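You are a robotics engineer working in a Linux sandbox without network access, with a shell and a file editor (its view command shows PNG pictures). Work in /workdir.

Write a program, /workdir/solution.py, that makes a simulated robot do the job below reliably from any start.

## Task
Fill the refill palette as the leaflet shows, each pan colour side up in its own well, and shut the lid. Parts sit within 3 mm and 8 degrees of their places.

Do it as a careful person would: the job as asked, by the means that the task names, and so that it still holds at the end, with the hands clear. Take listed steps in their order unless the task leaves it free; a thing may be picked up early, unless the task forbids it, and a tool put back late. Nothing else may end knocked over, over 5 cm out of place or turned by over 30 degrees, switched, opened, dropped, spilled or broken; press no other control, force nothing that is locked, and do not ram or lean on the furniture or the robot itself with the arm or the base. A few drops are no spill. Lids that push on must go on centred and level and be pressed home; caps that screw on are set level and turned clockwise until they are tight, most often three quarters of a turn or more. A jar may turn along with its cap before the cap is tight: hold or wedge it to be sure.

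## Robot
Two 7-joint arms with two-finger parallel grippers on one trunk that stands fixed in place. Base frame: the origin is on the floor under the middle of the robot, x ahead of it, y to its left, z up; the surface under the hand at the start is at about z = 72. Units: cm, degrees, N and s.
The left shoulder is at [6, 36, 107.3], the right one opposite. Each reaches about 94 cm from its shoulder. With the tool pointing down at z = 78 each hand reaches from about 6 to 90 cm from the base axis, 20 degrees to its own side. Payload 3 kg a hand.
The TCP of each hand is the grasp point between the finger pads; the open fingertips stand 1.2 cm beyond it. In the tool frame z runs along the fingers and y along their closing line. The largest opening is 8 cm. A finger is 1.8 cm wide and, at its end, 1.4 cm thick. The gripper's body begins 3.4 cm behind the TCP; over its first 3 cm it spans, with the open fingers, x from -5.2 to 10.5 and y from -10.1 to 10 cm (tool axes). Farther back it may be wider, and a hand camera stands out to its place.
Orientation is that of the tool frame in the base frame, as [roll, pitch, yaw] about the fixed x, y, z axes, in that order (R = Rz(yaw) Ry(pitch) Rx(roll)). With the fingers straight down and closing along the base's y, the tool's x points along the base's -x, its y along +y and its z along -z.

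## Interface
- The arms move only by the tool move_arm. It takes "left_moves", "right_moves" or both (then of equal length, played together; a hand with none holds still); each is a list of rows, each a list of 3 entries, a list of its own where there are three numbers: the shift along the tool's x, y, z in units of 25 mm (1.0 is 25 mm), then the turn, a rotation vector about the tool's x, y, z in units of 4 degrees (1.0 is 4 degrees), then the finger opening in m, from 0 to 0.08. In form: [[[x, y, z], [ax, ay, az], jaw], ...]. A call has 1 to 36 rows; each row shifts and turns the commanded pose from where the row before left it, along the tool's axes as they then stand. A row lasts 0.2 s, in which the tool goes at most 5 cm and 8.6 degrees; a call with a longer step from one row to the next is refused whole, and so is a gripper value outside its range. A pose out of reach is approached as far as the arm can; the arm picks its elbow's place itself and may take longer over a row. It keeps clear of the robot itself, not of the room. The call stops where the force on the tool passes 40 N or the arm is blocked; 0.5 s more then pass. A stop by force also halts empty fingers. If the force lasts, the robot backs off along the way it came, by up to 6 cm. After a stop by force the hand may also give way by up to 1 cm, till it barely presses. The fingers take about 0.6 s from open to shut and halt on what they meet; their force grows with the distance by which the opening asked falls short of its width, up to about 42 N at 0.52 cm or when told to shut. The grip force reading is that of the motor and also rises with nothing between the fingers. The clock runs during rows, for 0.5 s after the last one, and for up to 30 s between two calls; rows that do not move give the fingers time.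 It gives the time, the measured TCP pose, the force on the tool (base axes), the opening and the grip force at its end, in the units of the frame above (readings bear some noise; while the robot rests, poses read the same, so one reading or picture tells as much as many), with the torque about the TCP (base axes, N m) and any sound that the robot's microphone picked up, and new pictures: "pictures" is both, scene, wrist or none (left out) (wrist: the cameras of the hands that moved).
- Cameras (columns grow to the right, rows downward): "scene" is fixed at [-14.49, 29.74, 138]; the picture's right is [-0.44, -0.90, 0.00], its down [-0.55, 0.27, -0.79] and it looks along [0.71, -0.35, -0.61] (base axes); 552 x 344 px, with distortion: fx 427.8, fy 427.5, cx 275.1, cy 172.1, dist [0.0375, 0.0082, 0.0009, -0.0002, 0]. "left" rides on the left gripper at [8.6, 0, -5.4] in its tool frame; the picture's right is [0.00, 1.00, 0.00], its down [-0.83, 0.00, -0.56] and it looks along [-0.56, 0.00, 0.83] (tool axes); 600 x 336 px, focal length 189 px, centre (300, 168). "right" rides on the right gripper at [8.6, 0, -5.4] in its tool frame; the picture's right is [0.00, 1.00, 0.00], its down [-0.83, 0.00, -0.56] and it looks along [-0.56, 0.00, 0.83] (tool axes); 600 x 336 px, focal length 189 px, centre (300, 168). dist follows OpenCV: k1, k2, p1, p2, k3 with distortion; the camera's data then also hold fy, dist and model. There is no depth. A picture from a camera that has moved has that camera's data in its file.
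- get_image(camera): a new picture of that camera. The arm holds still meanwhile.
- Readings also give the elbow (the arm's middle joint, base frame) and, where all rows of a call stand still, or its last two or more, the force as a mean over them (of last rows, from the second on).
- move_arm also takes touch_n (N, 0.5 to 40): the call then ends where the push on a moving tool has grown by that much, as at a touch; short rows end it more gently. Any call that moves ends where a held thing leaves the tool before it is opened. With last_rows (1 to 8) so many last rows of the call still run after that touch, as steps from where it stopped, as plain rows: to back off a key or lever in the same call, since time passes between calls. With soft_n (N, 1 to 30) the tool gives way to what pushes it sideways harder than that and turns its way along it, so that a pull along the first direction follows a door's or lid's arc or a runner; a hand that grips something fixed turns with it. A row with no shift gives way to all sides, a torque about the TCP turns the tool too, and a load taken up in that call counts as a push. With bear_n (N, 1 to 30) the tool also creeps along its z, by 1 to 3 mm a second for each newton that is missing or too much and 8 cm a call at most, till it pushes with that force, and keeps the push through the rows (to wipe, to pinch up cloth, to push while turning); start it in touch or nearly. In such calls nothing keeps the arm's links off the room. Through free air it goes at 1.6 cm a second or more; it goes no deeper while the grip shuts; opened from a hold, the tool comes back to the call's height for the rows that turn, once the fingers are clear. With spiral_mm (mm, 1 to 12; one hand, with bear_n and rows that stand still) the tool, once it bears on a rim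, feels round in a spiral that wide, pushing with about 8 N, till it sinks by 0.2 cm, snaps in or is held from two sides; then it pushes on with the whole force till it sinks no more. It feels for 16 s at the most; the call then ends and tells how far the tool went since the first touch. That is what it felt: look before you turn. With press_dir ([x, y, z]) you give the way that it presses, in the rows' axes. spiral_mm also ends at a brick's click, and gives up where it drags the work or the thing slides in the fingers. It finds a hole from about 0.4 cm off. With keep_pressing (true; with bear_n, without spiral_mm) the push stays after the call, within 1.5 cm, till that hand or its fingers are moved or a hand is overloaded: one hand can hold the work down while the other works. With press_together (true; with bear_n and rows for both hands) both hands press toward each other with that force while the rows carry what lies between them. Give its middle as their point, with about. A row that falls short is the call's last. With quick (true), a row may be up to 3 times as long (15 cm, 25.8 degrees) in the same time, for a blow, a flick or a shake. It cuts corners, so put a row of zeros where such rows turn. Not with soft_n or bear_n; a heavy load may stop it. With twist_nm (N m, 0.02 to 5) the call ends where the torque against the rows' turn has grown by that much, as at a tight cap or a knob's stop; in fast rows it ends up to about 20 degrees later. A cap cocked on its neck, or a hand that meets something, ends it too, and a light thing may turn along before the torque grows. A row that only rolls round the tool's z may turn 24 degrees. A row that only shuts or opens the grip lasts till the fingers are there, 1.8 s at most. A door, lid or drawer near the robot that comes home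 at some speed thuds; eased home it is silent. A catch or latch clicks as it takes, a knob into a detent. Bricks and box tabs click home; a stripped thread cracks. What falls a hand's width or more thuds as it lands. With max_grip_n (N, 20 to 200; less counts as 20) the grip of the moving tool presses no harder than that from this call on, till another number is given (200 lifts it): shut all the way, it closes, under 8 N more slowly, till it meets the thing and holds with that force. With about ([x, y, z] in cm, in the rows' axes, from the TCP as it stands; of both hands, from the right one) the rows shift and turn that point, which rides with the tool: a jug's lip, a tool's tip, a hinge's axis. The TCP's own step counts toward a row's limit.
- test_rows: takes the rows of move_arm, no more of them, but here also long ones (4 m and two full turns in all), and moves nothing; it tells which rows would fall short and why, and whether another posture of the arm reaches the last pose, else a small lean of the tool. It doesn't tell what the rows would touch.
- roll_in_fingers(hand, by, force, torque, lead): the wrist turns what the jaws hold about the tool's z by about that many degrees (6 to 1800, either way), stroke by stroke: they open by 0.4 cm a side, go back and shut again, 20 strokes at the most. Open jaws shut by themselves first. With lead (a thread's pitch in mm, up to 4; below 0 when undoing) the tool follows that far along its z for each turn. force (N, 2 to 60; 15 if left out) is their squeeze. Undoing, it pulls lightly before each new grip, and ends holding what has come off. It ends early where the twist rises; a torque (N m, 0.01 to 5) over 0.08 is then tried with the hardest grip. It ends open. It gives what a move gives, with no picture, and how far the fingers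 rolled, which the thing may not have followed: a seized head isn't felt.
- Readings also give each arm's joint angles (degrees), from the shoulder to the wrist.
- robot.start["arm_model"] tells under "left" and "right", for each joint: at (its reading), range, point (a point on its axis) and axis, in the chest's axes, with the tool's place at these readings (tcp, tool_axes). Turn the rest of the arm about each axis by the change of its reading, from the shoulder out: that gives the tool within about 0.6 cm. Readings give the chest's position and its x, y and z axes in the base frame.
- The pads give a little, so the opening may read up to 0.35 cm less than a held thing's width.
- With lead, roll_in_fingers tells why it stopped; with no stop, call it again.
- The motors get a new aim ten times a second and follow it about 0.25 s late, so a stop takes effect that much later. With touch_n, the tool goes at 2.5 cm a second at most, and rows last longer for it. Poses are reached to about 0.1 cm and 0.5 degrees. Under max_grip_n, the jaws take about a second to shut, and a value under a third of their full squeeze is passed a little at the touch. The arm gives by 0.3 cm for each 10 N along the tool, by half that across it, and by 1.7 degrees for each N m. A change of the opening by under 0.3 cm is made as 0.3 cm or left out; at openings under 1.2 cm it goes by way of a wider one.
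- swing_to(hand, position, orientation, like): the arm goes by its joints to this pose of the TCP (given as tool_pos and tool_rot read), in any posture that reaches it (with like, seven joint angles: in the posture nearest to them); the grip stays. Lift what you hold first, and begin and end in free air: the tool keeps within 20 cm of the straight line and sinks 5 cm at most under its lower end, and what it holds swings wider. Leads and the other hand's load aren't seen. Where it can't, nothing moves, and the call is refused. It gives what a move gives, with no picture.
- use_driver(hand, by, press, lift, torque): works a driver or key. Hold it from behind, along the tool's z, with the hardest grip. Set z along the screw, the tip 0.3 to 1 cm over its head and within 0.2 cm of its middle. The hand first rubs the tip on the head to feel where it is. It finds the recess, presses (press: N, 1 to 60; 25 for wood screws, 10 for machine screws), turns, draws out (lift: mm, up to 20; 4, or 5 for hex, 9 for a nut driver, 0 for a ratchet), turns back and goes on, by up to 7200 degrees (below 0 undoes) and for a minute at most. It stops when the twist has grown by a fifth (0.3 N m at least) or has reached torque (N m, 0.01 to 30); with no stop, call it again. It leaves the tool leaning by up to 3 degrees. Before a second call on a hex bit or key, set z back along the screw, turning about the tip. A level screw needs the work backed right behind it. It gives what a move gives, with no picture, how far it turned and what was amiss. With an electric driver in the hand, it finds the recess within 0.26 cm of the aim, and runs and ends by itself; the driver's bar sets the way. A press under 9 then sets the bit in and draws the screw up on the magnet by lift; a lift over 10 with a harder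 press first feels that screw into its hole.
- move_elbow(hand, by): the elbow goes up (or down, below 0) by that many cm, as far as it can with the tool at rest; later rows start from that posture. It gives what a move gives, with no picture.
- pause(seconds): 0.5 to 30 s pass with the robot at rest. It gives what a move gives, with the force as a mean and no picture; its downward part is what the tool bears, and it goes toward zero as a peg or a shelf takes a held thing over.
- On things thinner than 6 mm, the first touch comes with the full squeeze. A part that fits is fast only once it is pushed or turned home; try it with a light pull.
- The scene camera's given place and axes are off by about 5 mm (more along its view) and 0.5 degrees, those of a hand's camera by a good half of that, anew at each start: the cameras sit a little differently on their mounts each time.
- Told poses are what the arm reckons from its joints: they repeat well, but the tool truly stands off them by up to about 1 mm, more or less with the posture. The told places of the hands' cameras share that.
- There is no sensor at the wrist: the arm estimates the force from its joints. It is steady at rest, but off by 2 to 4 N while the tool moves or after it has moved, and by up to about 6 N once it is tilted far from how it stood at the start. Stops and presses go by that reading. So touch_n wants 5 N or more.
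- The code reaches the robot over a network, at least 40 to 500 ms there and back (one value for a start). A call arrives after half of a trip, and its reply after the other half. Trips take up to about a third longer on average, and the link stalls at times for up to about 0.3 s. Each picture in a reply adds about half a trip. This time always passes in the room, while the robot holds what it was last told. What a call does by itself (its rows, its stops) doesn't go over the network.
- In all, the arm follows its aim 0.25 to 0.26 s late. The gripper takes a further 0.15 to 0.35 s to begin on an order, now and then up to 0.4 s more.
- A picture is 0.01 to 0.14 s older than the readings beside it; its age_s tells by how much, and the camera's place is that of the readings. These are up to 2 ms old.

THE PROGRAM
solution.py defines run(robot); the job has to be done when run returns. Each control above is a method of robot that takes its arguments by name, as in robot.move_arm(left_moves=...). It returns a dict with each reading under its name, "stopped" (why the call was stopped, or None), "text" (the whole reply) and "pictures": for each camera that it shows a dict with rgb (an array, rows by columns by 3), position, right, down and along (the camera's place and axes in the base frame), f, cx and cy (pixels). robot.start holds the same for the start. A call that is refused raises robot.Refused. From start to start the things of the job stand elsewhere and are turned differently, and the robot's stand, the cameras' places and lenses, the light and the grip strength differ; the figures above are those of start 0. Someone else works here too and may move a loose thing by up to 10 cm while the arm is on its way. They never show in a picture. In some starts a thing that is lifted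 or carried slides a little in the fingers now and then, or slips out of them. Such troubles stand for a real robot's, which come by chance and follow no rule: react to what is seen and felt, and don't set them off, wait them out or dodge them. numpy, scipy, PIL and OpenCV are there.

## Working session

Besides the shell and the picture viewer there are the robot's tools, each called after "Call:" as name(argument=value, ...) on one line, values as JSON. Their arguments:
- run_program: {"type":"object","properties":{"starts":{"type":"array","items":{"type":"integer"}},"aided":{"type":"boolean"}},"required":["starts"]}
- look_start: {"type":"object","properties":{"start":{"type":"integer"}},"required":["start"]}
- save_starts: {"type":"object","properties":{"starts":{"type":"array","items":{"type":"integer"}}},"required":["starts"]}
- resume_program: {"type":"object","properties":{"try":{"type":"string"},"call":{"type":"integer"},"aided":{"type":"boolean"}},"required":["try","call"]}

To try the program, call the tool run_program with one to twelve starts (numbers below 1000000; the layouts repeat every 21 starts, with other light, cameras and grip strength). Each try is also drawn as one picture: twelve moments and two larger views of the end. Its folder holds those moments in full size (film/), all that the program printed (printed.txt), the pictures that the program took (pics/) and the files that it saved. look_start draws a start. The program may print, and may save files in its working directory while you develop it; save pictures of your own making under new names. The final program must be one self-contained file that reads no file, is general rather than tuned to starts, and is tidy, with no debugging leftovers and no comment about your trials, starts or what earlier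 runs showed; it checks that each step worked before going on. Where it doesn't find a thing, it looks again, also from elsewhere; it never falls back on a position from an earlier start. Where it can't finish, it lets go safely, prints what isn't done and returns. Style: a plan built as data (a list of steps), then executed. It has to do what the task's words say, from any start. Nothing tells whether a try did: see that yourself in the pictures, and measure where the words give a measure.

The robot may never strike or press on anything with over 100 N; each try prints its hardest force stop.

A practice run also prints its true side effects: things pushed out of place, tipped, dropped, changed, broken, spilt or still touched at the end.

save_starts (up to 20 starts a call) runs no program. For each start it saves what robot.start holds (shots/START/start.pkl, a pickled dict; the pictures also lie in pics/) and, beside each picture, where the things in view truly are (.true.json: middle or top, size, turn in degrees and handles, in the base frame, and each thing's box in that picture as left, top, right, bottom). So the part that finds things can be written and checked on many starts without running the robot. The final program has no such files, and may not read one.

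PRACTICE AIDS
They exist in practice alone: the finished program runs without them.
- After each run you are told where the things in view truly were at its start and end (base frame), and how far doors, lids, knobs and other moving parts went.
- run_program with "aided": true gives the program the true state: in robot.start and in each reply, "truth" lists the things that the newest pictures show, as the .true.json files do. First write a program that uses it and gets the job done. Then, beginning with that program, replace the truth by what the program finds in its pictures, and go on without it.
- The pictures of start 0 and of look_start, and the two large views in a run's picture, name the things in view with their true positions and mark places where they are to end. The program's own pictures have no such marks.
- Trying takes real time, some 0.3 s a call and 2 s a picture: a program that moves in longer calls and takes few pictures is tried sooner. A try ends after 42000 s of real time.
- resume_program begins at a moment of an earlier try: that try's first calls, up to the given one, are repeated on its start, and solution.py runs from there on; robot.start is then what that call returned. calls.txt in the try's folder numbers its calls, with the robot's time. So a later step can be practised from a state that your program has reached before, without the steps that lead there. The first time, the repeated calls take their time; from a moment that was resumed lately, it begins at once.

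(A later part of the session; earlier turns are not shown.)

View /workdir/runs/002_start5/pics/000_scene.png

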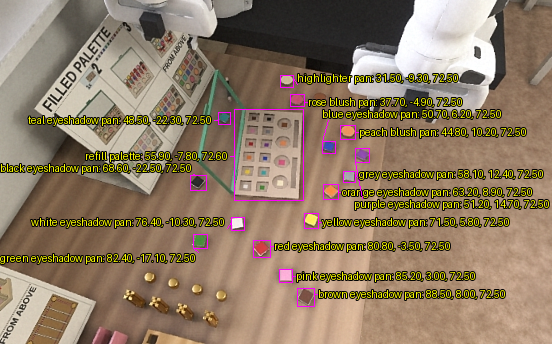

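View /workdir/v/s5_right.png

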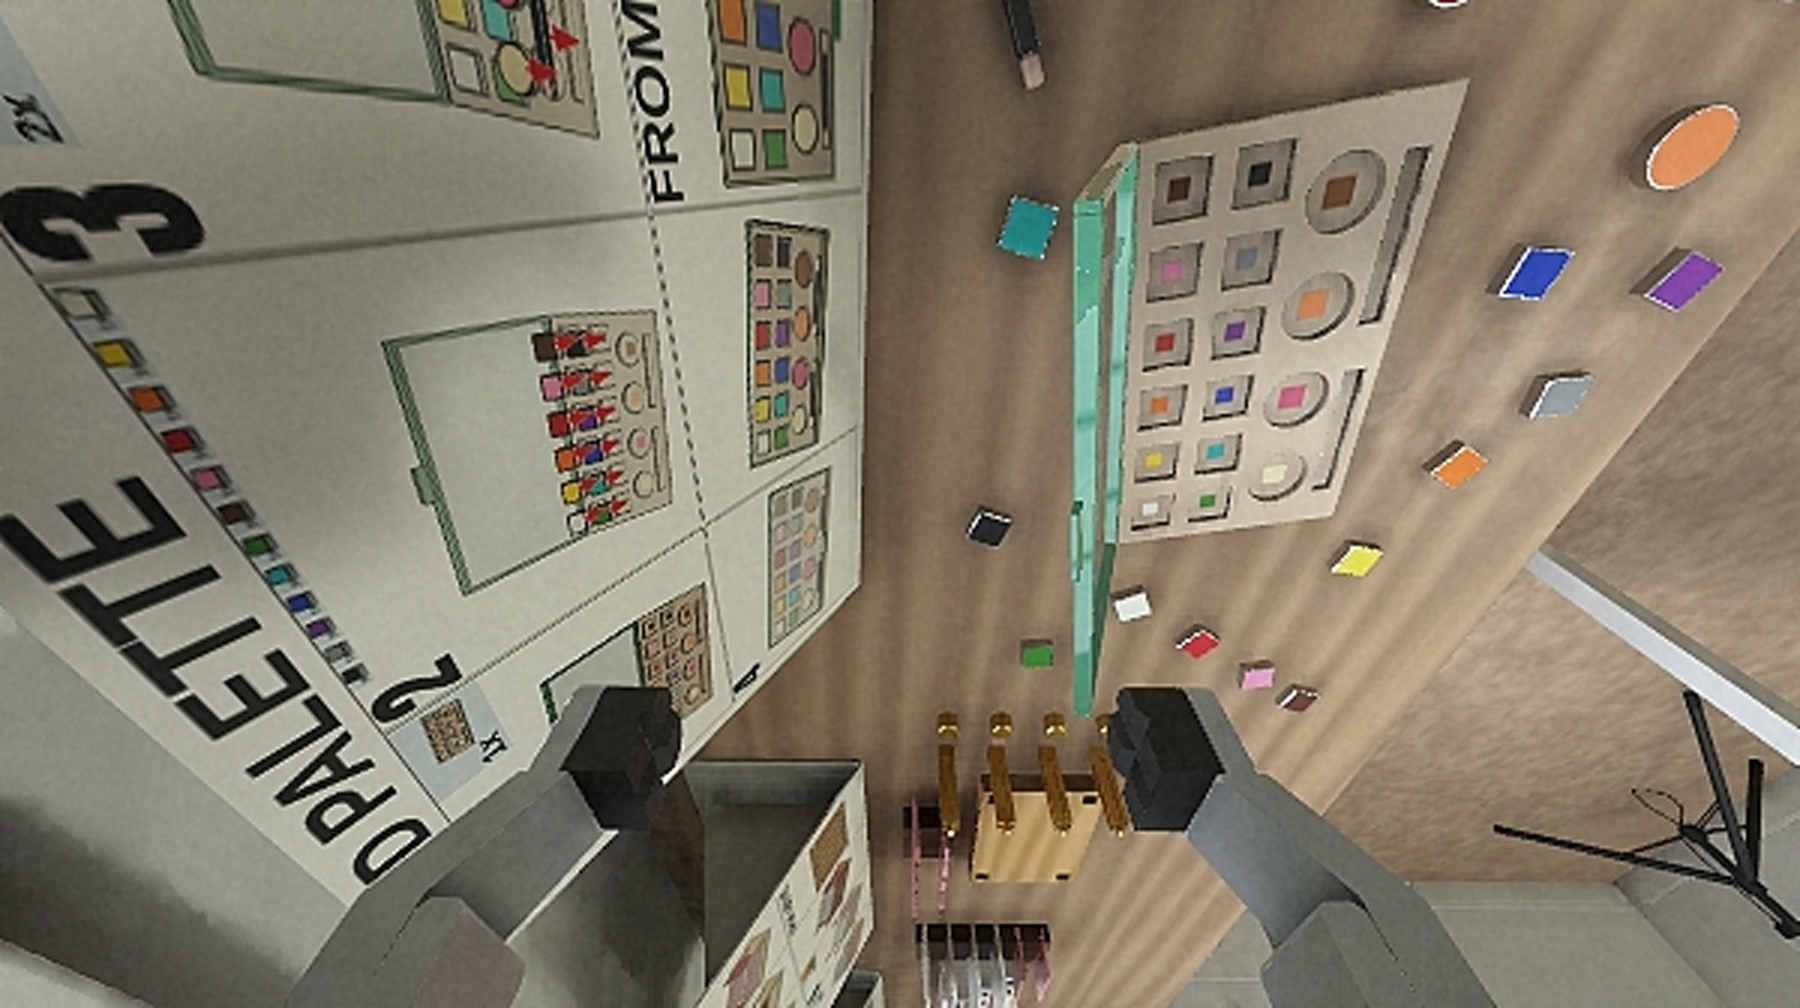

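View /workdir/v/s5_left.png

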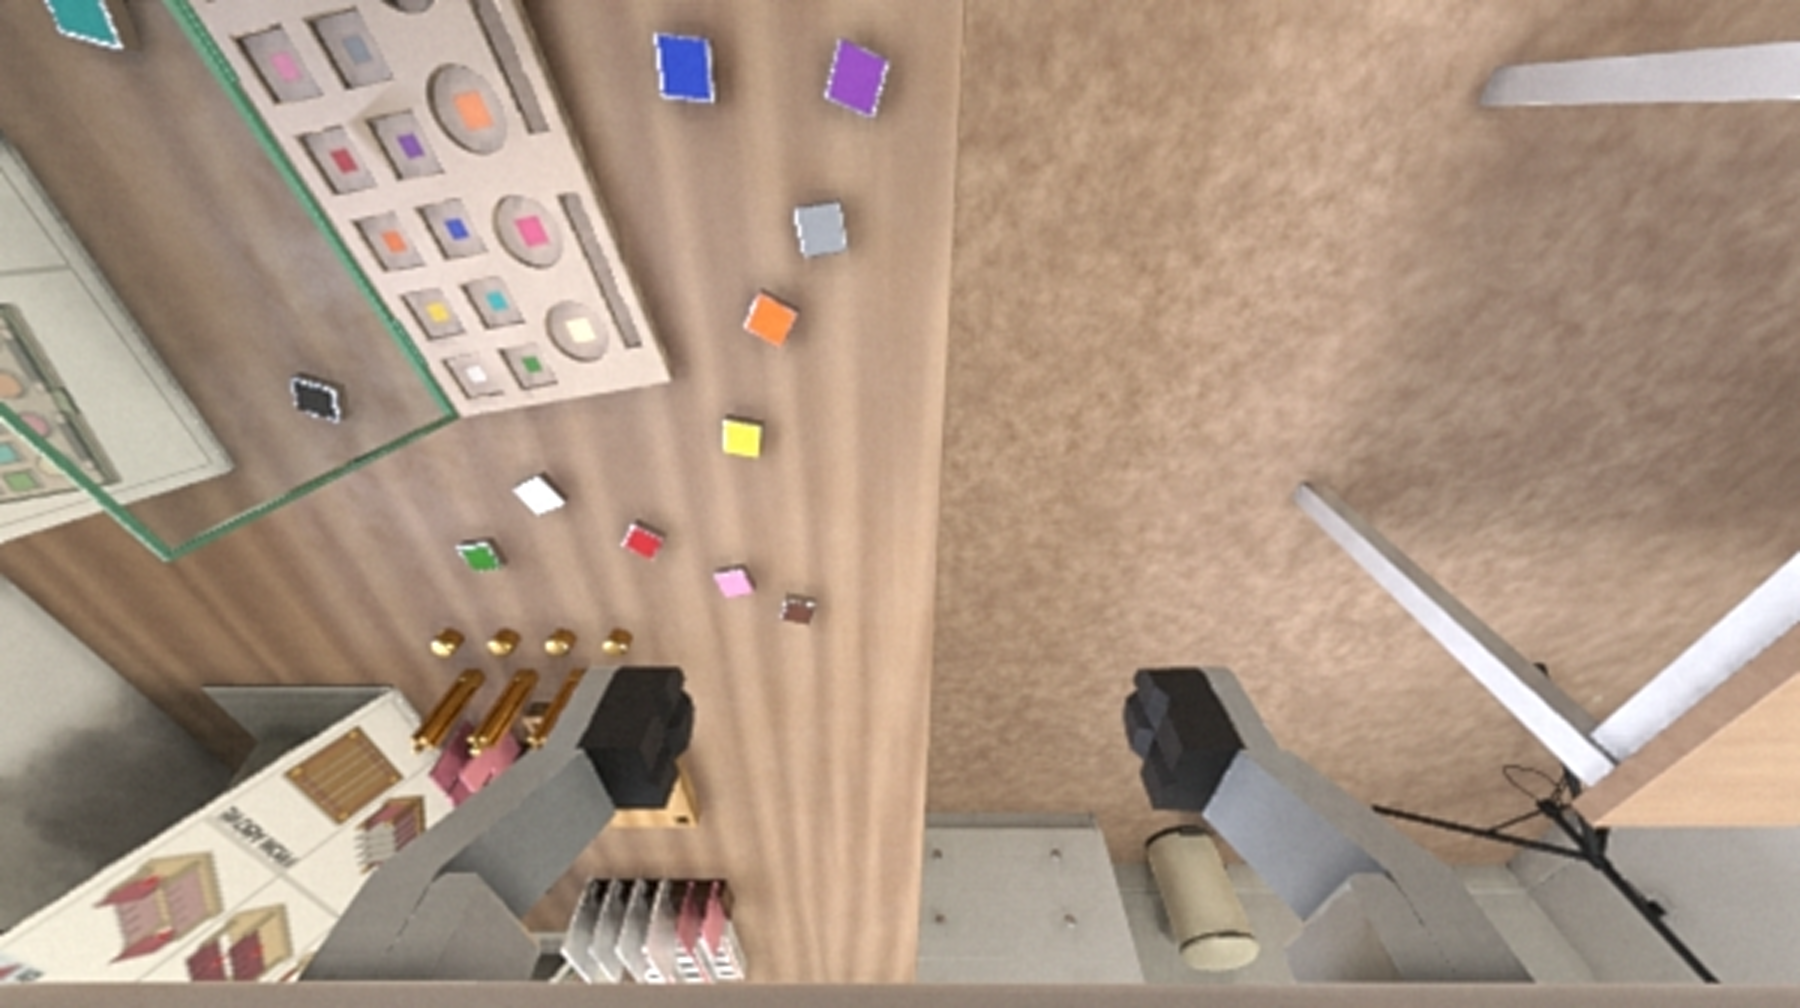

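```bash
cd /workdir; cat > lib0.py <<'EOF'
import numpy as np, cv2, pickle, time
from scipy.spatial.transform import Rotation as Rot
def rpy(r): return Rot.from_euler('xyz', r, degrees=True).as_matrix()
def torpy(R): return [float(v) for v in Rot.from_matrix(R).as_euler('xyz', degrees=True)]
def tool(yaw, tilt=0.0):
    """yaw: heading of tool x (camera side). tilt>0 raises the camera side."""
    c,s=np.cos(np.radians(yaw)),np.sin(np.radians(yaw))
    R=np.array([[c,s,0],[s,-c,0],[0,0,-1.]])
    return R@Rot.from_euler('y',tilt,degrees=True).as_matrix()
CAM=np.array([8.6,0,-5.4])
class R:
    def __init__(s,robot):
        s.r=robot; s.last=robot.start; s.jaw={'left':.08,'right':.08}; s.shots=[]
    def pose(s,h): return np.array(s.last[h+'_tool_pos']),rpy(s.last[h+'_tool_rot'])
    def rows(s,h,way,jaw,step=4.0,turn=8.0):
        p,Rr=s.pose(h); out=[]
        for q,Q in way:
            q=np.array(q,float)
            rv=Rot.from_matrix(Rr.T@Q).as_rotvec(degrees=True)
            n=max(1,int(np.ceil(max(np.linalg.norm(q-p)/step,np.linalg.norm(rv)/turn))))
            d=(q-p)/n
            for i in range(n):
                out.append([list(map(float,Rr.T@d/2.5)),list(map(float,rv/n/4)),jaw])
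                Rr=Rr@Rot.from_rotvec(rv/n,degrees=True).as_matrix()
            p=q
        return out
    def go(s,h,way,jaw=None,step=4.0,turn=8.0,**kw):
        if jaw is not None: s.jaw[h]=jaw
        rows=s.rows(h,way,s.jaw[h],step,turn)
        for i in range(0,len(rows),36):
            s.last=s.r.move_arm(**{h+'_moves':rows[i:i+36]},**kw)
            if s.last['stopped']: break
        p,Rr=s.pose(h)
        print(h,'t',s.last['time_s'],'at',p,'err',np.round(p-way[-1][0],2),np.round(Rot.from_matrix(Rr.T@way[-1][1]).as_rotvec(degrees=True),2),s.last['stopped'],s.last[h+'_joint angles'],'F',s.last[h+'_wrist_force'],'w',s.last[h+'_width'],s.last[h+'_grasp_force'])
        return s.last
    def snap(s,c,tag=''):
        r=s.r.get_image(camera=c); pic=dict(r['pictures'][c]); pic['tag']=tag; pic['cam']=c
        pic['reading']={k:v for k,v in s.last.items() if k!='pictures'}; pic['truth']=r.get('truth')
        s.shots.append(pic); return r
    def save(s): pickle.dump(s.shots,open('shots.pkl','wb'))
EOF
cat lib0.py > solution.py; cat >> solution.py <<'EOF'
def run(robot):
    r=R(robot)
    print(robot.start.keys())
    def look(h,cam,yaw,tilt,tag):
        Q=tool(yaw,tilt); r.go(h,[(np.array(cam)-Q@CAM,Q)]); return r.snap(h,tag)
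    x=look('left',[48,6,108],180,20,'a'); print(x.keys()); print(x['text'])
    look('left',[54,6,102],135,25,'b')
    look('left',[54,8,98],90,25,'c')
    look('left',[54,10,90],90,15,'d')
    look('left',[48,10,86],90,10,'e')
    look('left',[60,10,86],90,10,'f')
    look('left',[54,12,84],90,0,'g')
    look('left',[54,20,90],90,-15,'h')
    look('left',[54,0,106],90,-10,'i')
    look('left',[45,-2,106],90,-10,'j')
    look('left',[45,8,96],120,20,'k')
    look('left',[33,8,92],180,20,'l')
    look('left',[33,9,84],180,15,'m')
    r.save()
EOF
```

```text
(no output)
```

Call:
run_program(starts=[1], aided=true)

```text
start 1: the program ran to its end; ended at 20 s after 26 calls; force stops 1, the hardest at 60 N; side effects: none; picture: runs/003_start1/film.png
truly, at the start (base frame, cm): refill palette middle [53.9, 0.7, 72.6], turned 177.0 degrees; white eyeshadow pan middle [65.9, 13.7, 72.5], turned -92.0 degrees; yellow eyeshadow pan middle [59.8, 18.9, 72.5], turned 79.0 degrees; orange eyeshadow pan middle [52.8, -14.4, 72.5], turned 39.0 degrees; red eyeshadow pan middle [53.9, 20.1, 72.5], turned 129.0 degrees; pink eyeshadow pan middle [58.3, -18.4, 72.5], turned 157.0 degrees; brown eyeshadow pan middle [47.5, 13.5, 72.5], turned -113.0 degrees; green eyeshadow pan middle [80.1, -16.7, 72.5], turned 46.0 degrees; teal eyeshadow pan middle [89.5, 11.4, 72.5], turned -123.0 degrees; blue eyeshadow pan middle [80.6, 5.4, 72.5], turned 129.0 degrees; purple eyeshadow pan middle [74.6, -13.2, 72.5], turned 92.0 degrees; grey eyeshadow pan middle [75.9, -5.0, 72.5], turned 97.0 degrees; black eyeshadow pan middle [77.4, 0.3, 72.5], turned 170.0 degrees; highlighter pan middle [34.0, 19.7, 72.5], turned -110.0 degrees; rose blush pan middle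 [40.6, 16.5, 72.5], turned 83.0 degrees; peach blush pan middle [32.7, -1.4, 72.5], turned -157.0 degrees
truly, at the end (base frame, cm): refill palette middle [53.9, 0.7, 72.6], turned 177.0 degrees; white eyeshadow pan middle [65.9, 13.7, 72.5], turned -92.0 degrees; yellow eyeshadow pan middle [59.8, 18.9, 72.5], turned 79.0 degrees; orange eyeshadow pan middle [52.8, -14.4, 72.5], turned 39.0 degrees; red eyeshadow pan middle [53.9, 20.1, 72.5], turned 129.0 degrees; pink eyeshadow pan middle [58.3, -18.4, 72.5], turned 157.0 degrees; brown eyeshadow pan middle [47.5, 13.5, 72.5], turned -113.0 degrees; green eyeshadow pan middle [80.1, -16.7, 72.5], turned 46.0 degrees; teal eyeshadow pan middle [89.5, 11.4, 72.5], turned -123.0 degrees; blue eyeshadow pan middle [80.6, 5.4, 72.5], turned 129.0 degrees; purple eyeshadow pan middle [74.6, -13.2, 72.5], turned 92.0 degrees; grey eyeshadow pan middle [75.9, -5.0, 72.5], turned 97.0 degrees; black eyeshadow pan middle [77.4, 0.3, 72.5], turned 170.0 degrees; highlighter pan middle [34.0, 19.7, 72.5], turned -110.0 degrees; rose blush pan middle [40.6, 16.5, 72.5], turned 83.0 degrees; peach blush pan middle [32.7, -1.4, 72.5], turned -157.0 degrees
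ol_pos', 'right_tool_rot', 'right_wrist_force', 'right_wrist_torque', 'right_width', 'right_grasp_force', 'right_joint angles', 'right_elbow', 'chest position', 'chest axes', 'truth', 'pictures', 'arm_model'])
left t 1.4 at [54.2   5.98 99.94] err [-0.03 -0.02 -0.04] [-0.03 -0.1   0.09] None [18.3, 17.9, 11.7, 103.6, 6.6, 76.4, 27.5] F [-0.5, 1.8, 1.1] w 7.99 0.2
dict_keys(['stopped', 'text', 'taken', 'truth', 'pictures'])
taken
left t 3.3 at [57.96  2.2  93.55] err [0.06 0.1  0.08] [ 0.2  0.  -0. ] None [23.1, 36.7, 14.8, 84.1, -12.4, 85.4, -4.2] F [-1.1, 0.3, 1.8] w 7.99 0.0
left t 5.2 at [53.99  2.44 89.41] err [-0.01 -0.05 -0.06] [-0.12  0.3  -0.18] None [23.3, 29.4, 19.0, 104.5, -29.7, 68.1, -32.4] F [-1.6, 0.0, 3.8] w 7.99 0.1
left t 6.4 at [53.94  3.04 82.57] err [-0.06 -0.05  0.01] [ 0.22 -0.2   0.29] None [19.4, 32.7, 18.7, 111.5, -29.6, 50.4, -31.9] F [-1.3, 0.1, 2.5] w 7.99 0.1
left t 7.5 at [48.06  2.48 79.27] err [0.06 0.01 0.08] [ 0.02  0.1  -0.1 ] None [19.0, 30.7, 20.1, 122.6, -29.9, 38.3, -27.8] F [-0.5, 0.1, 2.2] w 7.99 0.1
left t 8.7 at [59.96  2.52 79.05] err [-0.04  0.05 -0.14] [-0.47 -0.   -0.2 ] None [16.9, 42.8, 18.1, 100.4, -28.2, 47.7, -38.3] F [-2.4, -0.5, 2.5] w 7.99 0.0
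left t 9.8 at [54.07  3.41 78.61] err [0.07 0.01 0.01] [0.6 0.1 0. ] None [10.9, 35.4, 21.9, 118.7, -26.1, 29.9, -38.0] F [-0.5, -0.5, 1.4] w 7.99 0.1
left t 11.0 at [54.01 10.18 86.98] err [ 0.01 -0.12 -0.03] [-0.1 -0.2  0. ] None [-19.2, 23.0, 43.9, 133.0, -4.6, 24.6, -64.4] F [-1.0, -2.7, 1.3] w 7.99 0.0
left t 13.1 at [ 54.05  -9.26 102.2 ] err [0.05 0.15 0.02] [-0.35 -0.1   0.3 ] None [3.4, 24.4, 43.2, 102.6, -11.2, 53.0, -40.5] F [-2.0, -0.3, 2.0] w 7.99 0.0
left t 14.5 at [ 48.84  -9.92 102.09] err [ 3.84  1.49 -0.09] [-3.24  0.77  4.7 ] stopped in row 3 (left hand): the force on the tool passed its limit at 60 N (the readings are from after the stop) (hand on the other arm); the commanded pose is now the measured one [2.6, 19.2, 45.6, 109.7, -4.7, 51.1, -36.9] F [-0.9, 0.3, 3.0] w 7.99 0.0
left t 16.1 at [48.66  2.69 88.03] err [0.54 0.09 0.05] [ 1.43  0.7  -0.09] None [12.5, 26.5, 29.7, 113.6, -22.6, 63.5, -5.0] F [-0.5, -0.1, 3.1] w 7.99 0.1
left t 18.4 at [39.28  7.99 83.96] err [ 0.05 -0.01 -0.02] [ 0.16 -0.2   0.38] None [7.6, 15.4, 28.3, 138.4, 6.2, 44.7, 31.4] F [-0.9, -0.6, 1.0] w 7.99 0.1
left t 19.6 at [39.83  9.04 76.53] err [-0.08  0.04 -0.03] [-0.22 -0.1  -0.29] None [11.4, 25.6, 22.4, 140.0, -2.4, 28.8, 34.9] F [-1.0, -0.7, 1.0] w 7.99 0.2
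```

```bash
cd /workdir; ls -R runs/003_start1; cat runs/003_start1/calls.txt | head -30; python3 -c "
import pickle,cv2
for s in pickle.load(open('runs/003_start1/shots.pkl','rb')):
    cv2.imwrite('v/e_'+s['tag']+'.png',cv2.resize(s['rgb'][:,:,::-1],None,fx=2.5,fy=2.5,interpolation=cv2.INTER_CUBIC))
    print(s['tag'],[t['name'] for t in s['truth']] if s['truth'] else None)
print(s['truth'])
"
```

```text
runs/003_start1:
calls.txt
film
film.png
pics
printed.txt
shots.pkl
solution.py

runs/003_start1/film:
00_0s.png
01_0s.png
02_5s.png
03_5s.png
04_5s.png
05_11s.png
06_11s.png
07_16s.png
08_16s.png
09_16s.png
10_20s.png
11_20s.png

runs/003_start1/pics:
000_left.json
000_left.png
000_right.json
000_right.png
000_scene.json
000_scene.png
002_left.json
002_left.png
004_left.json
004_left.png
007_left.json
007_left.png
009_left.json
009_left.png
011_left.json
011_left.png
013_left.json
013_left.png
015_left.json
015_left.png
018_left.json
018_left.png
020_left.json
020_left.png
022_left.json
022_left.png
025_left.json
025_left.png
027_left.json
027_left.png
029_left.json
029_left.png
1 1.4 s move_arm
2 1.4 s get_image
3 3.3 s move_arm
4 3.4 s get_image
5 5.2 s move_arm
6 5.2 s get_image
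7 6.4 s move_arm
8 6.5 s get_image
9 7.5 s move_arm
10 7.5 s get_image
11 8.7 s move_arm
12 8.8 s get_image
13 9.8 s move_arm
14 9.8 s get_image
15 11.0 s move_arm
16 11.1 s get_image
17 13.1 s move_arm
18 13.2 s get_image
19 14.5 s move_arm
20 14.5 s get_image
21 16.1 s move_arm
22 16.2 s get_image
23 18.4 s move_arm
24 18.4 s get_image
25 19.6 s move_arm
26 19.6 s get_image
a ['refill palette', 'white eyeshadow pan', 'yellow eyeshadow pan', 'orange eyeshadow pan', 'red eyeshadow pan', 'pink eyeshadow pan', 'brown eyeshadow pan', 'green eyeshadow pan', 'teal eyeshadow pan', 'blue eyeshadow pan', 'purple eyeshadow pan', 'grey eyeshadow pan', 'black eyeshadow pan', 'highlighter pan', 'rose blush pan', 'peach blush pan']
b ['refill palette', 'white eyeshadow pan', 'yellow eyeshadow pan', 'orange eyeshadow pan', 'red eyeshadow pan', 'pink eyeshadow pan', 'brown eyeshadow pan', 'green eyeshadow pan', 'teal eyeshadow pan', 'blue eyeshadow pan', 'purple eyeshadow pan', 'grey eyeshadow pan', 'black eyeshadow pan', 'highlighter pan', 'rose blush pan', 'peach blush pan']
c ['refill palette', 'white eyeshadow pan', 'yellow eyeshadow pan', 'orange eyeshadow pan', 'red eyeshadow pan', 'pink eyeshadow pan', 'brown eyeshadow pan', 'green eyeshadow pan', 'teal eyeshadow pan', 'blue eyeshadow pan', 'purple eyeshadow pan', 'grey eyeshadow pan', 'black eyeshadow pan', 'highlighter pan', 'rose blush pan', 'peach blush pan']
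d ['refill palette', 'white eyeshadow pan', 'yellow eyeshadow pan', 'orange eyeshadow pan', 'red eyeshadow pan', 'pink eyeshadow pan', 'brown eyeshadow pan', 'green eyeshadow pan', 'teal eyeshadow pan', 'blue eyeshadow pan', 'purple eyeshadow pan', 'grey eyeshadow pan', 'black eyeshadow pan', 'highlighter pan', 'rose blush pan', 'peach blush pan']
e ['refill palette', 'white eyeshadow pan', 'yellow eyeshadow pan', 'orange eyeshadow pan', 'red eyeshadow pan', 'pink eyeshadow pan', 'brown eyeshadow pan', 'green eyeshadow pan', 'teal eyeshadow pan', 'blue eyeshadow pan', 'purple eyeshadow pan', 'grey eyeshadow pan', 'black eyeshadow pan', 'highlighter pan', 'rose blush pan', 'peach blush pan']
f ['refill palette', 'white eyeshadow pan', 'yellow eyeshadow pan', 'orange eyeshadow pan', 'red eyeshadow pan', 'pink eyeshadow pan', 'brown eyeshadow pan', 'green eyeshadow pan', 'teal eyeshadow pan', 'blue eyeshadow pan', 'purple eyeshadow pan', 'grey eyeshadow pan', 'black eyeshadow pan', 'highlighter pan', 'rose blush pan', 'peach blush pan']
g ['refill palette', 'white eyeshadow pan', 'yellow eyeshadow pan', 'orange eyeshadow pan', 'red eyeshadow pan', 'pink eyeshadow pan', 'brown eyeshadow pan', 'green eyeshadow pan', 'teal eyeshadow pan', 'blue eyeshadow pan', 'purple eyeshadow pan', 'grey eyeshadow pan', 'black eyeshadow pan', 'highlighter pan', 'rose blush pan', 'peach blush pan']
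h ['refill palette', 'white eyeshadow pan', 'yellow eyeshadow pan', 'orange eyeshadow pan', 'red eyeshadow pan', 'pink eyeshadow pan', 'brown eyeshadow pan', 'green eyeshadow pan', 'teal eyeshadow pan', 'blue eyeshadow pan', 'purple eyeshadow pan', 'grey eyeshadow pan', 'black eyeshadow pan', 'highlighter pan', 'rose blush pan', 'peach blush pan']
i ['refill palette', 'white eyeshadow pan', 'yellow eyeshadow pan', 'orange eyeshadow pan', 'red eyeshadow pan', 'pink eyeshadow pan', 'brown eyeshadow pan', 'green eyeshadow pan', 'teal eyeshadow pan', 'blue eyeshadow pan', 'purple eyeshadow pan', 'grey eyeshadow pan', 'black eyeshadow pan', 'highlighter pan', 'rose blush pan', 'peach blush pan']
j ['refill palette', 'white eyeshadow pan', 'yellow eyeshadow pan', 'orange eyeshadow pan', 'red eyeshadow pan', 'pink eyeshadow pan', 'brown eyeshadow pan', 'green eyeshadow pan', 'teal eyeshadow pan', 'blue eyeshadow pan', 'purple eyeshadow pan', 'grey eyeshadow pan', 'black eyeshadow pan', 'highlighter pan', 'rose blush pan', 'peach blush pan']
k ['refill palette', 'white eyeshadow pan', 'yellow eyeshadow pan', 'orange eyeshadow pan', 'red eyeshadow pan', 'pink eyeshadow pan', 'brown eyeshadow pan', 'green eyeshadow pan', 'teal eyeshadow pan', 'blue eyeshadow pan', 'purple eyeshadow pan', 'grey eyeshadow pan', 'black eyeshadow pan', 'highlighter pan', 'rose blush pan', 'peach blush pan']
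l ['refill palette', 'white eyeshadow pan', 'yellow eyeshadow pan', 'orange eyeshadow pan', 'red eyeshadow pan', 'pink eyeshadow pan', 'brown eyeshadow pan', 'green eyeshadow pan', 'teal eyeshadow pan', 'blue eyeshadow pan', 'purple eyeshadow pan', 'grey eyeshadow pan', 'black eyeshadow pan', 'highlighter pan', 'rose blush pan', 'peach blush pan']
m ['refill palette', 'white eyeshadow pan', 'yellow eyeshadow pan', 'orange eyeshadow pan', 'red eyeshadow pan', 'pink eyeshadow pan', 'brown eyeshadow pan', 'green eyeshadow pan', 'teal eyeshadow pan', 'blue eyeshadow pan', 'purple eyeshadow pan', 'grey eyeshadow pan', 'black eyeshadow pan', 'highlighter pan', 'rose blush pan', 'peach blush pan']
[{'name': 'refill palette', 'centre': [53.9, 0.7, 72.6], 'size': [25.6, 15.2, 1.2], 'yaw': 177.0, 'tilt': 0, 'foot_top_z': [72.0, 73.1]}, {'name': 'white eyeshadow pan', 'centre': [65.9, 13.7, 72.5], 'size': [2.6, 2.6, 1.0], 'yaw': -92.0, 'tilt': 0, 'foot_top_z': [72.0, 73.0]}, {'name': 'yellow eyeshadow pan', 'centre': [59.8, 18.9, 72.5], 'size': [2.6, 2.6, 1.0], 'yaw': 79.0, 'tilt': 0, 'foot_top_z': [72.0, 73.0]}, {'name': 'orange eyeshadow pan', 'centre': [52.8, -14.4, 72.5], 'size': [2.6, 2.6, 1.0], 'yaw': 39.0, 'tilt': 0, 'foot_top_z': [72.0, 73.0]}, {'name': 'red eyeshadow pan', 'centre': [53.9, 20.1, 72.5], 'size': [2.6, 2.6, 1.0], 'yaw': 129.0, 'tilt': 0, 'foot_top_z': [72.0, 73.0]}, {'name': 'pink eyeshadow pan', 'centre': [58.3, -18.4, 72.5], 'size': [2.6, 2.6, 1.0], 'yaw': 157.0, 'tilt': 0, 'foot_top_z': [72.0, 73.0]}, {'name': 'brown eyeshadow pan', 'centre': [47.5, 13.5, 72.5], 'size': [2.6, 2.6, 1.0], 'yaw': -113.0, 'tilt': 0, 'foot_top_z': [72.0, 73.0]}, {'name': 'green eyeshadow pan', 'centre': [80.1, -16.7, 72.5], 'size': [2.6, 2.6, 1.0], 'yaw': 46.0, 'tilt': 0, 'foot_top_z':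 [72.0, 73.0]}, {'name': 'teal eyeshadow pan', 'centre': [89.5, 11.4, 72.5], 'size': [2.6, 2.6, 1.0], 'yaw': -123.0, 'tilt': 0, 'foot_top_z': [72.0, 73.0]}, {'name': 'blue eyeshadow pan', 'centre': [80.6, 5.4, 72.5], 'size': [2.6, 2.6, 1.0], 'yaw': 129.0, 'tilt': 0, 'foot_top_z': [72.0, 73.0]}, {'name': 'purple eyeshadow pan', 'centre': [74.6, -13.2, 72.5], 'size': [2.6, 2.6, 1.0], 'yaw': 92.0, 'tilt': 0, 'foot_top_z': [72.0, 73.0]}, {'name': 'grey eyeshadow pan', 'centre': [75.9, -5.0, 72.5], 'size': [2.6, 2.6, 1.0], 'yaw': 97.0, 'tilt': 0, 'foot_top_z': [72.0, 73.0]}, {'name': 'black eyeshadow pan', 'centre': [77.4, 0.3, 72.5], 'size': [2.6, 2.6, 1.0], 'yaw': 170.0, 'tilt': 0, 'foot_top_z': [72.0, 73.0]}, {'name': 'highlighter pan', 'centre': [34.0, 19.7, 72.5], 'size': [3.6, 3.6, 1.0], 'yaw': -110.0, 'tilt': 0, 'foot_top_z': [72.0, 73.0]}, {'name': 'rose blush pan', 'centre': [40.6, 16.5, 72.5], 'size': [3.6, 3.6, 1.0], 'yaw': 83.0, 'tilt': 0, 'foot_top_z': [72.0, 73.0]}, {'name': 'peach blush pan', 'centre': [32.7, -1.4, 72.5], 'size': [3.6, 3.6, 1.0], 'yaw': -157.0, 'tilt': 0, 'foot_top_z': [72.0, 73.0]}]
```

View /workdir/runs/003_start1/film.png

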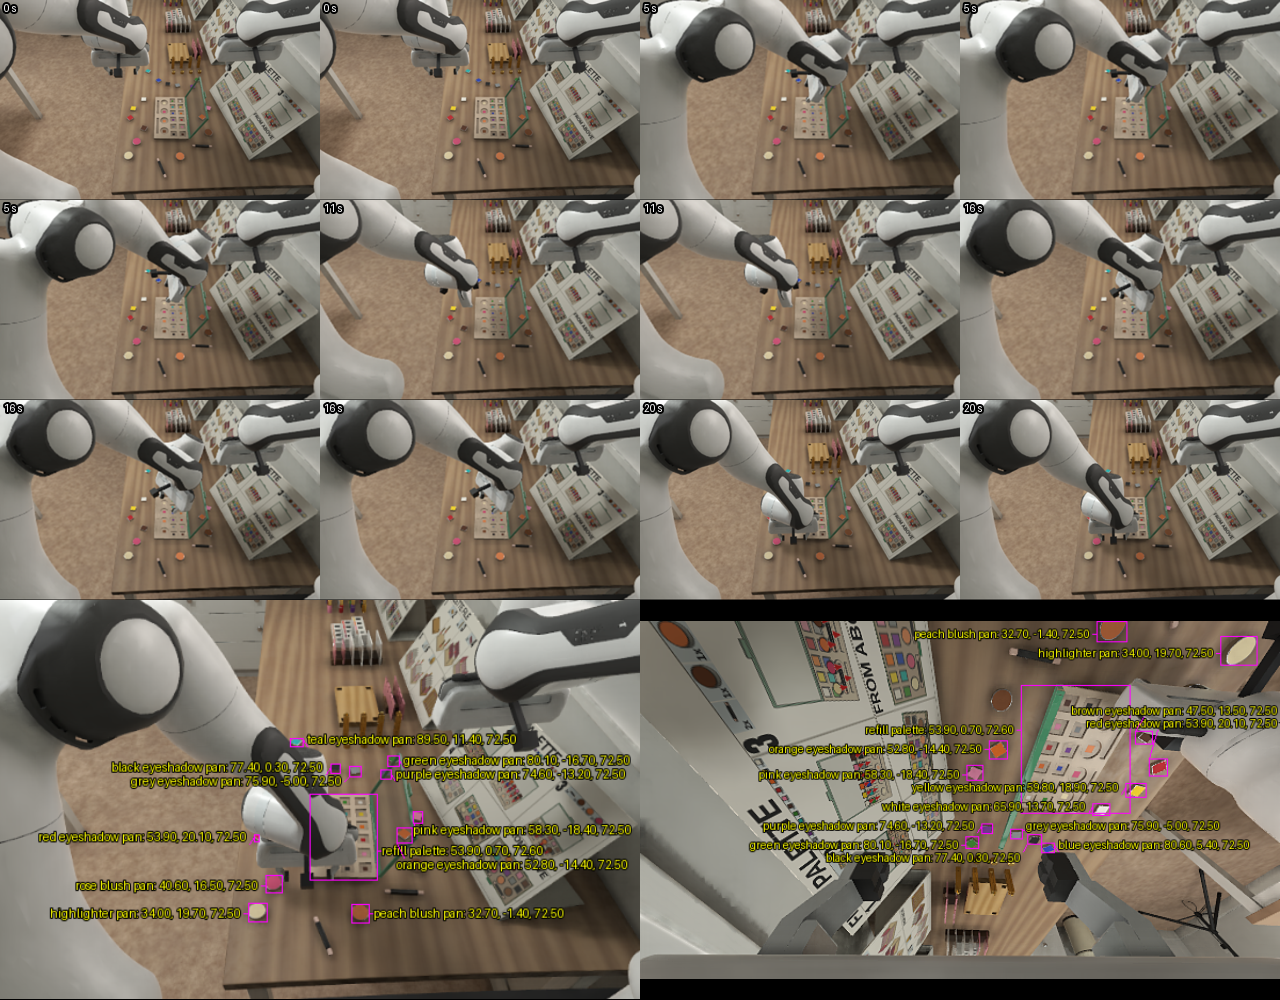

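View /workdir/v/e_d.png

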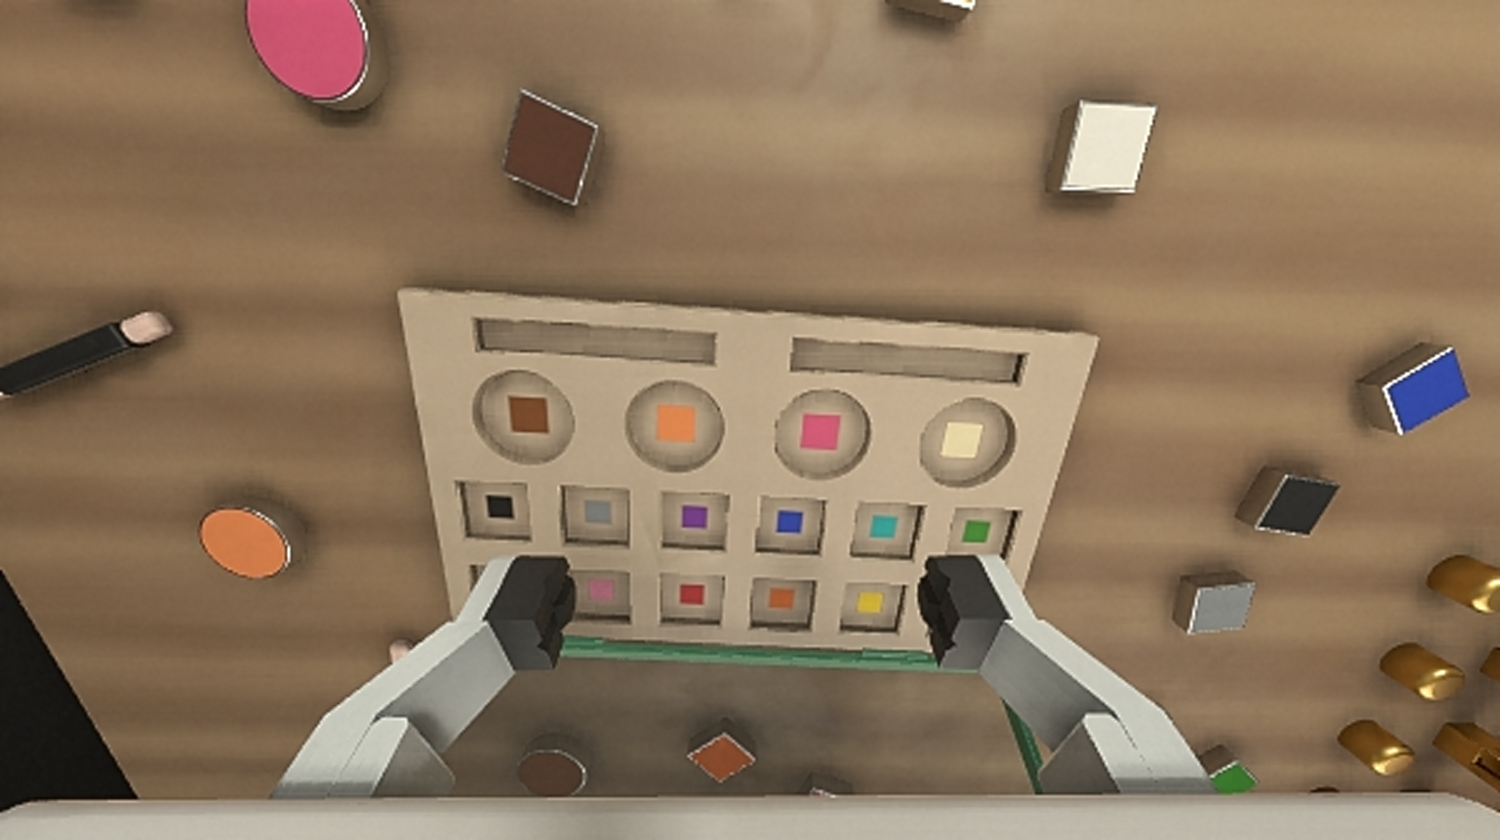

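View /workdir/v/e_e.png

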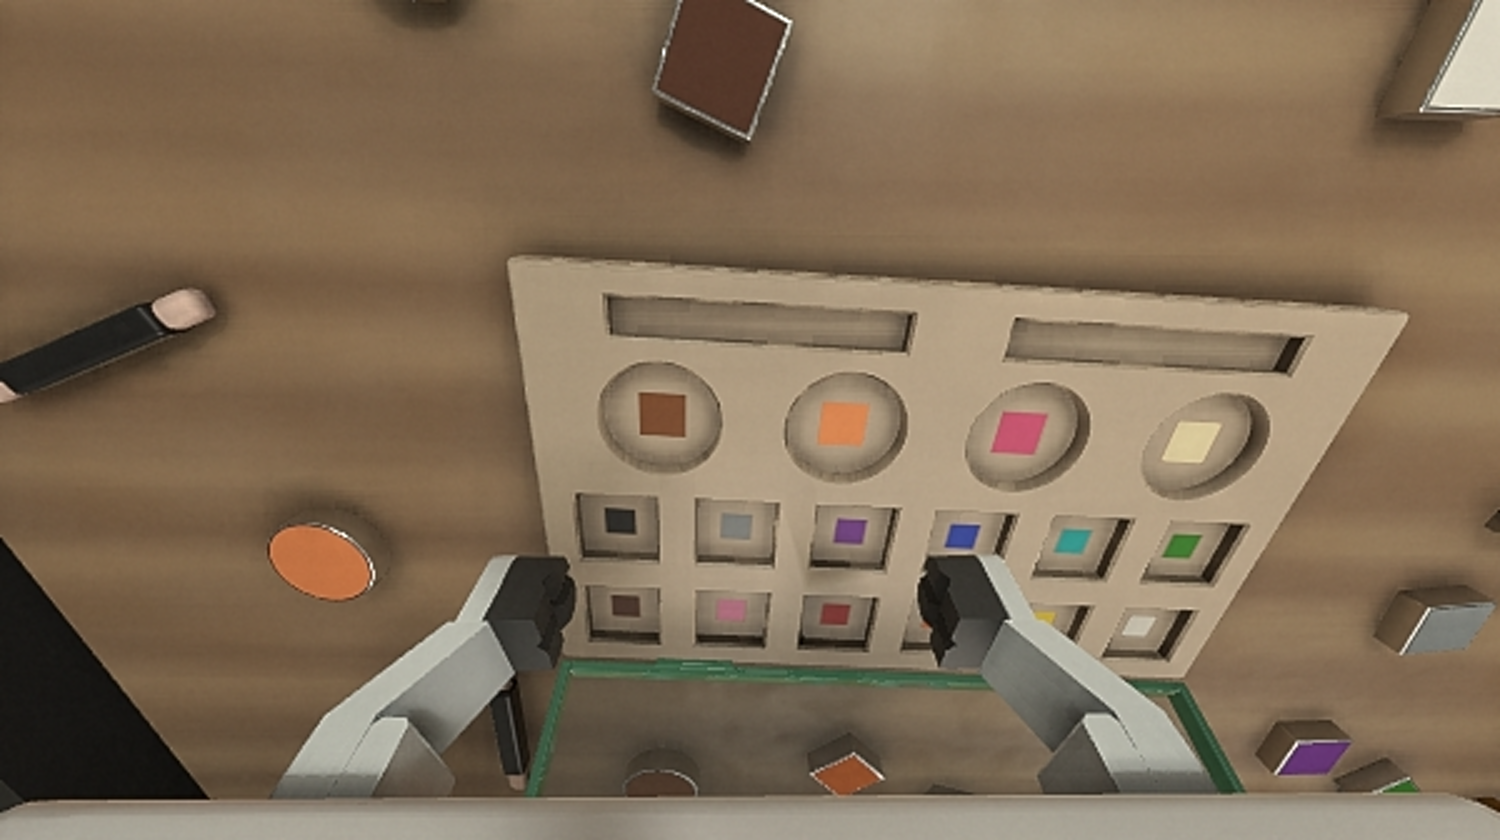

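View /workdir/v/e_i.png

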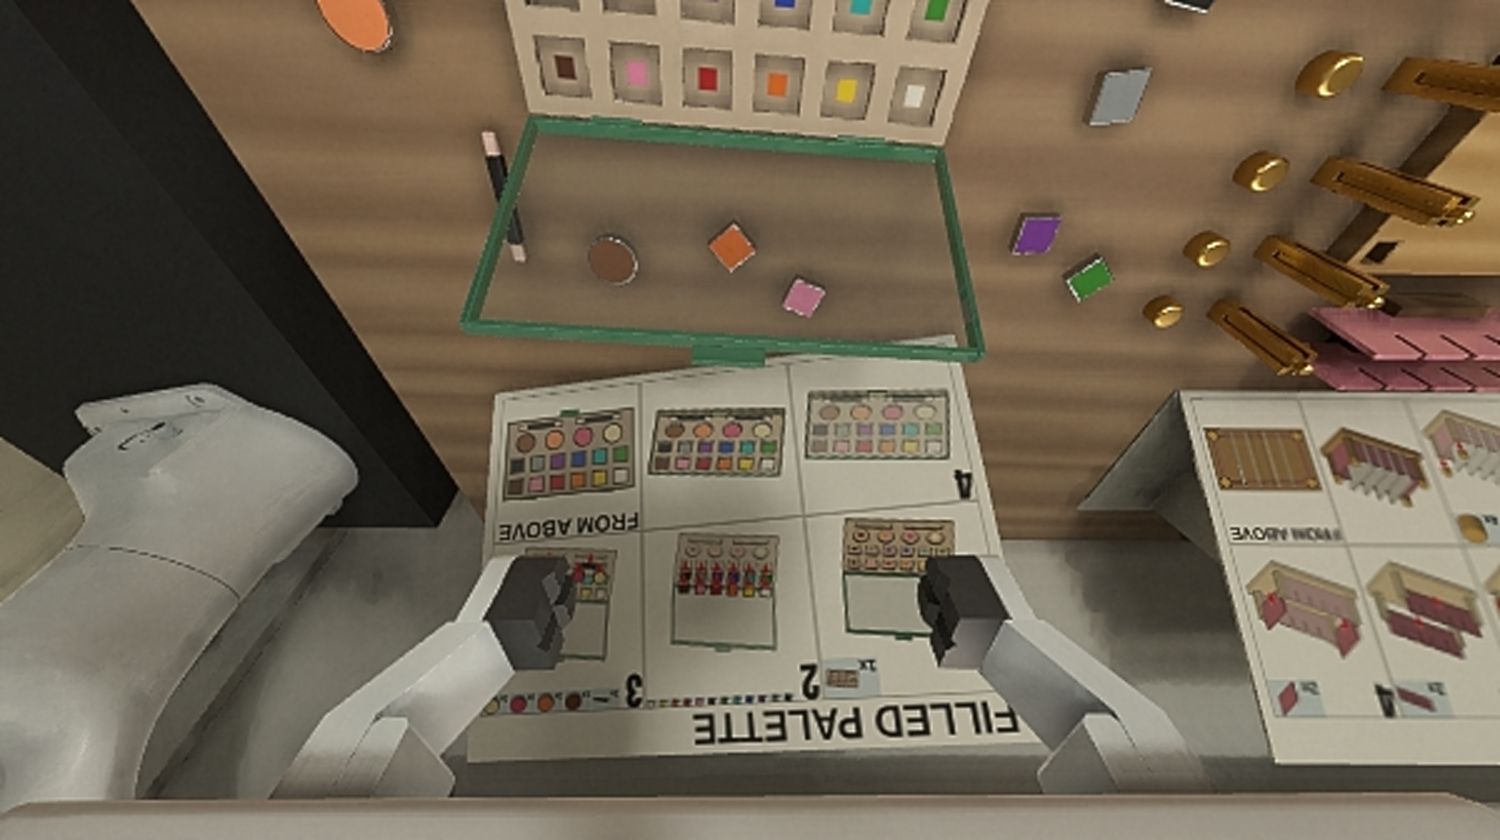

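View /workdir/v/e_m.png

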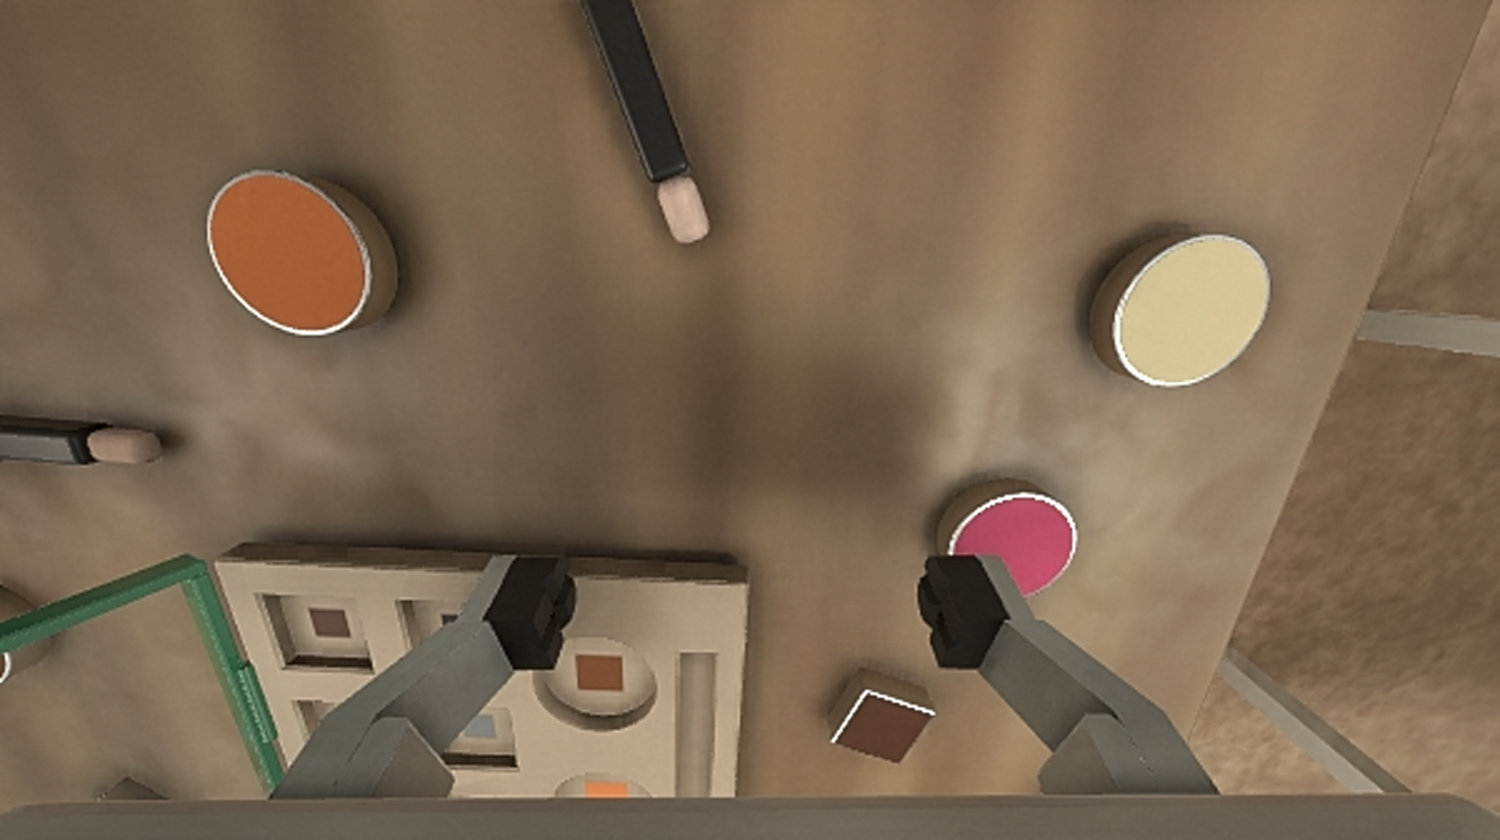

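```bash
cd /workdir; cat > vis0.py <<'EOF'
import numpy as np, cv2, pickle
def proj(c,P):
    P=np.asarray(P,float); d=P-c['position']; z=d@c['along']; x=d@c['right']/z; y=d@c['down']/z
    if 'dist' in c:
        k1,k2,p1,p2,k3=c['dist']; r2=x*x+y*y; g=1+k1*r2+k2*r2*r2+k3*r2**3
        x,y=x*g+2*p1*x*y+p2*(r2+2*x*x), y*g+p1*(r2+2*y*y)+2*p2*x*y
    return np.stack([c['cx']+c['f']*x,c['cy']+c.get('fy',c['f'])*y],-1),z
def ortho(c,ctr,yaw,z,w,h,res,off=-0.5):
    u=(np.arange(int(w/res))+.5)*res-w/2; v=h/2-(np.arange(int(h/res))+.5)*res
    U,V=np.meshgrid(u,v); a=np.radians(yaw)
    P=np.stack([ctr[0]+U*np.cos(a)-V*np.sin(a),ctr[1]+U*np.sin(a)+V*np.cos(a),np.full_like(U,z)],-1)
    uv,zz=proj(c,P); uv=uv+off; uv[zz<1]=-99
    return cv2.remap(c['rgb'],uv[...,0].astype('f4'),uv[...,1].astype('f4'),cv2.INTER_CUBIC)
def ray(c,u,v):
    d=c['along']+c['right']*(u-c['cx'])/c['f']+c['down']*(v-c['cy'])/c['f']; return d/np.linalg.norm(d)
def tri(obs):
    A=np.zeros((3,3));b=np.zeros(3)
    for c,u,v in obs:
        d=ray(c,u,v);M=np.eye(3)-np.outer(d,d);A+=M;b+=M@c['position']
    X=np.linalg.solve(A,b); return X,[np.round(proj(c,X)[0]-(u,v),1) for c,u,v in obs]
EOF
python3 -c "
from vis0 import *
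S={s['tag']:s for s in pickle.load(open('runs/003_start1/shots.pkl','rb'))}
o=ortho(S['d'],[53.9,.7],177,73.1,30,20,.02)
for x in range(-15,16):
    cv2.line(o,(int((x+15)/.02),0),(int((x+15)/.02),15 if x%5 else 30),(0,0,255),1)
for y in range(-10,11):
    cv2.line(o,(0,int((y+10)/.02)),(15 if y%5 else 30,int((y+10)/.02)),(0,0,255),1)
cv2.imwrite('v/o.png',o[:,:,::-1])
"
```

```text
(no output)
```

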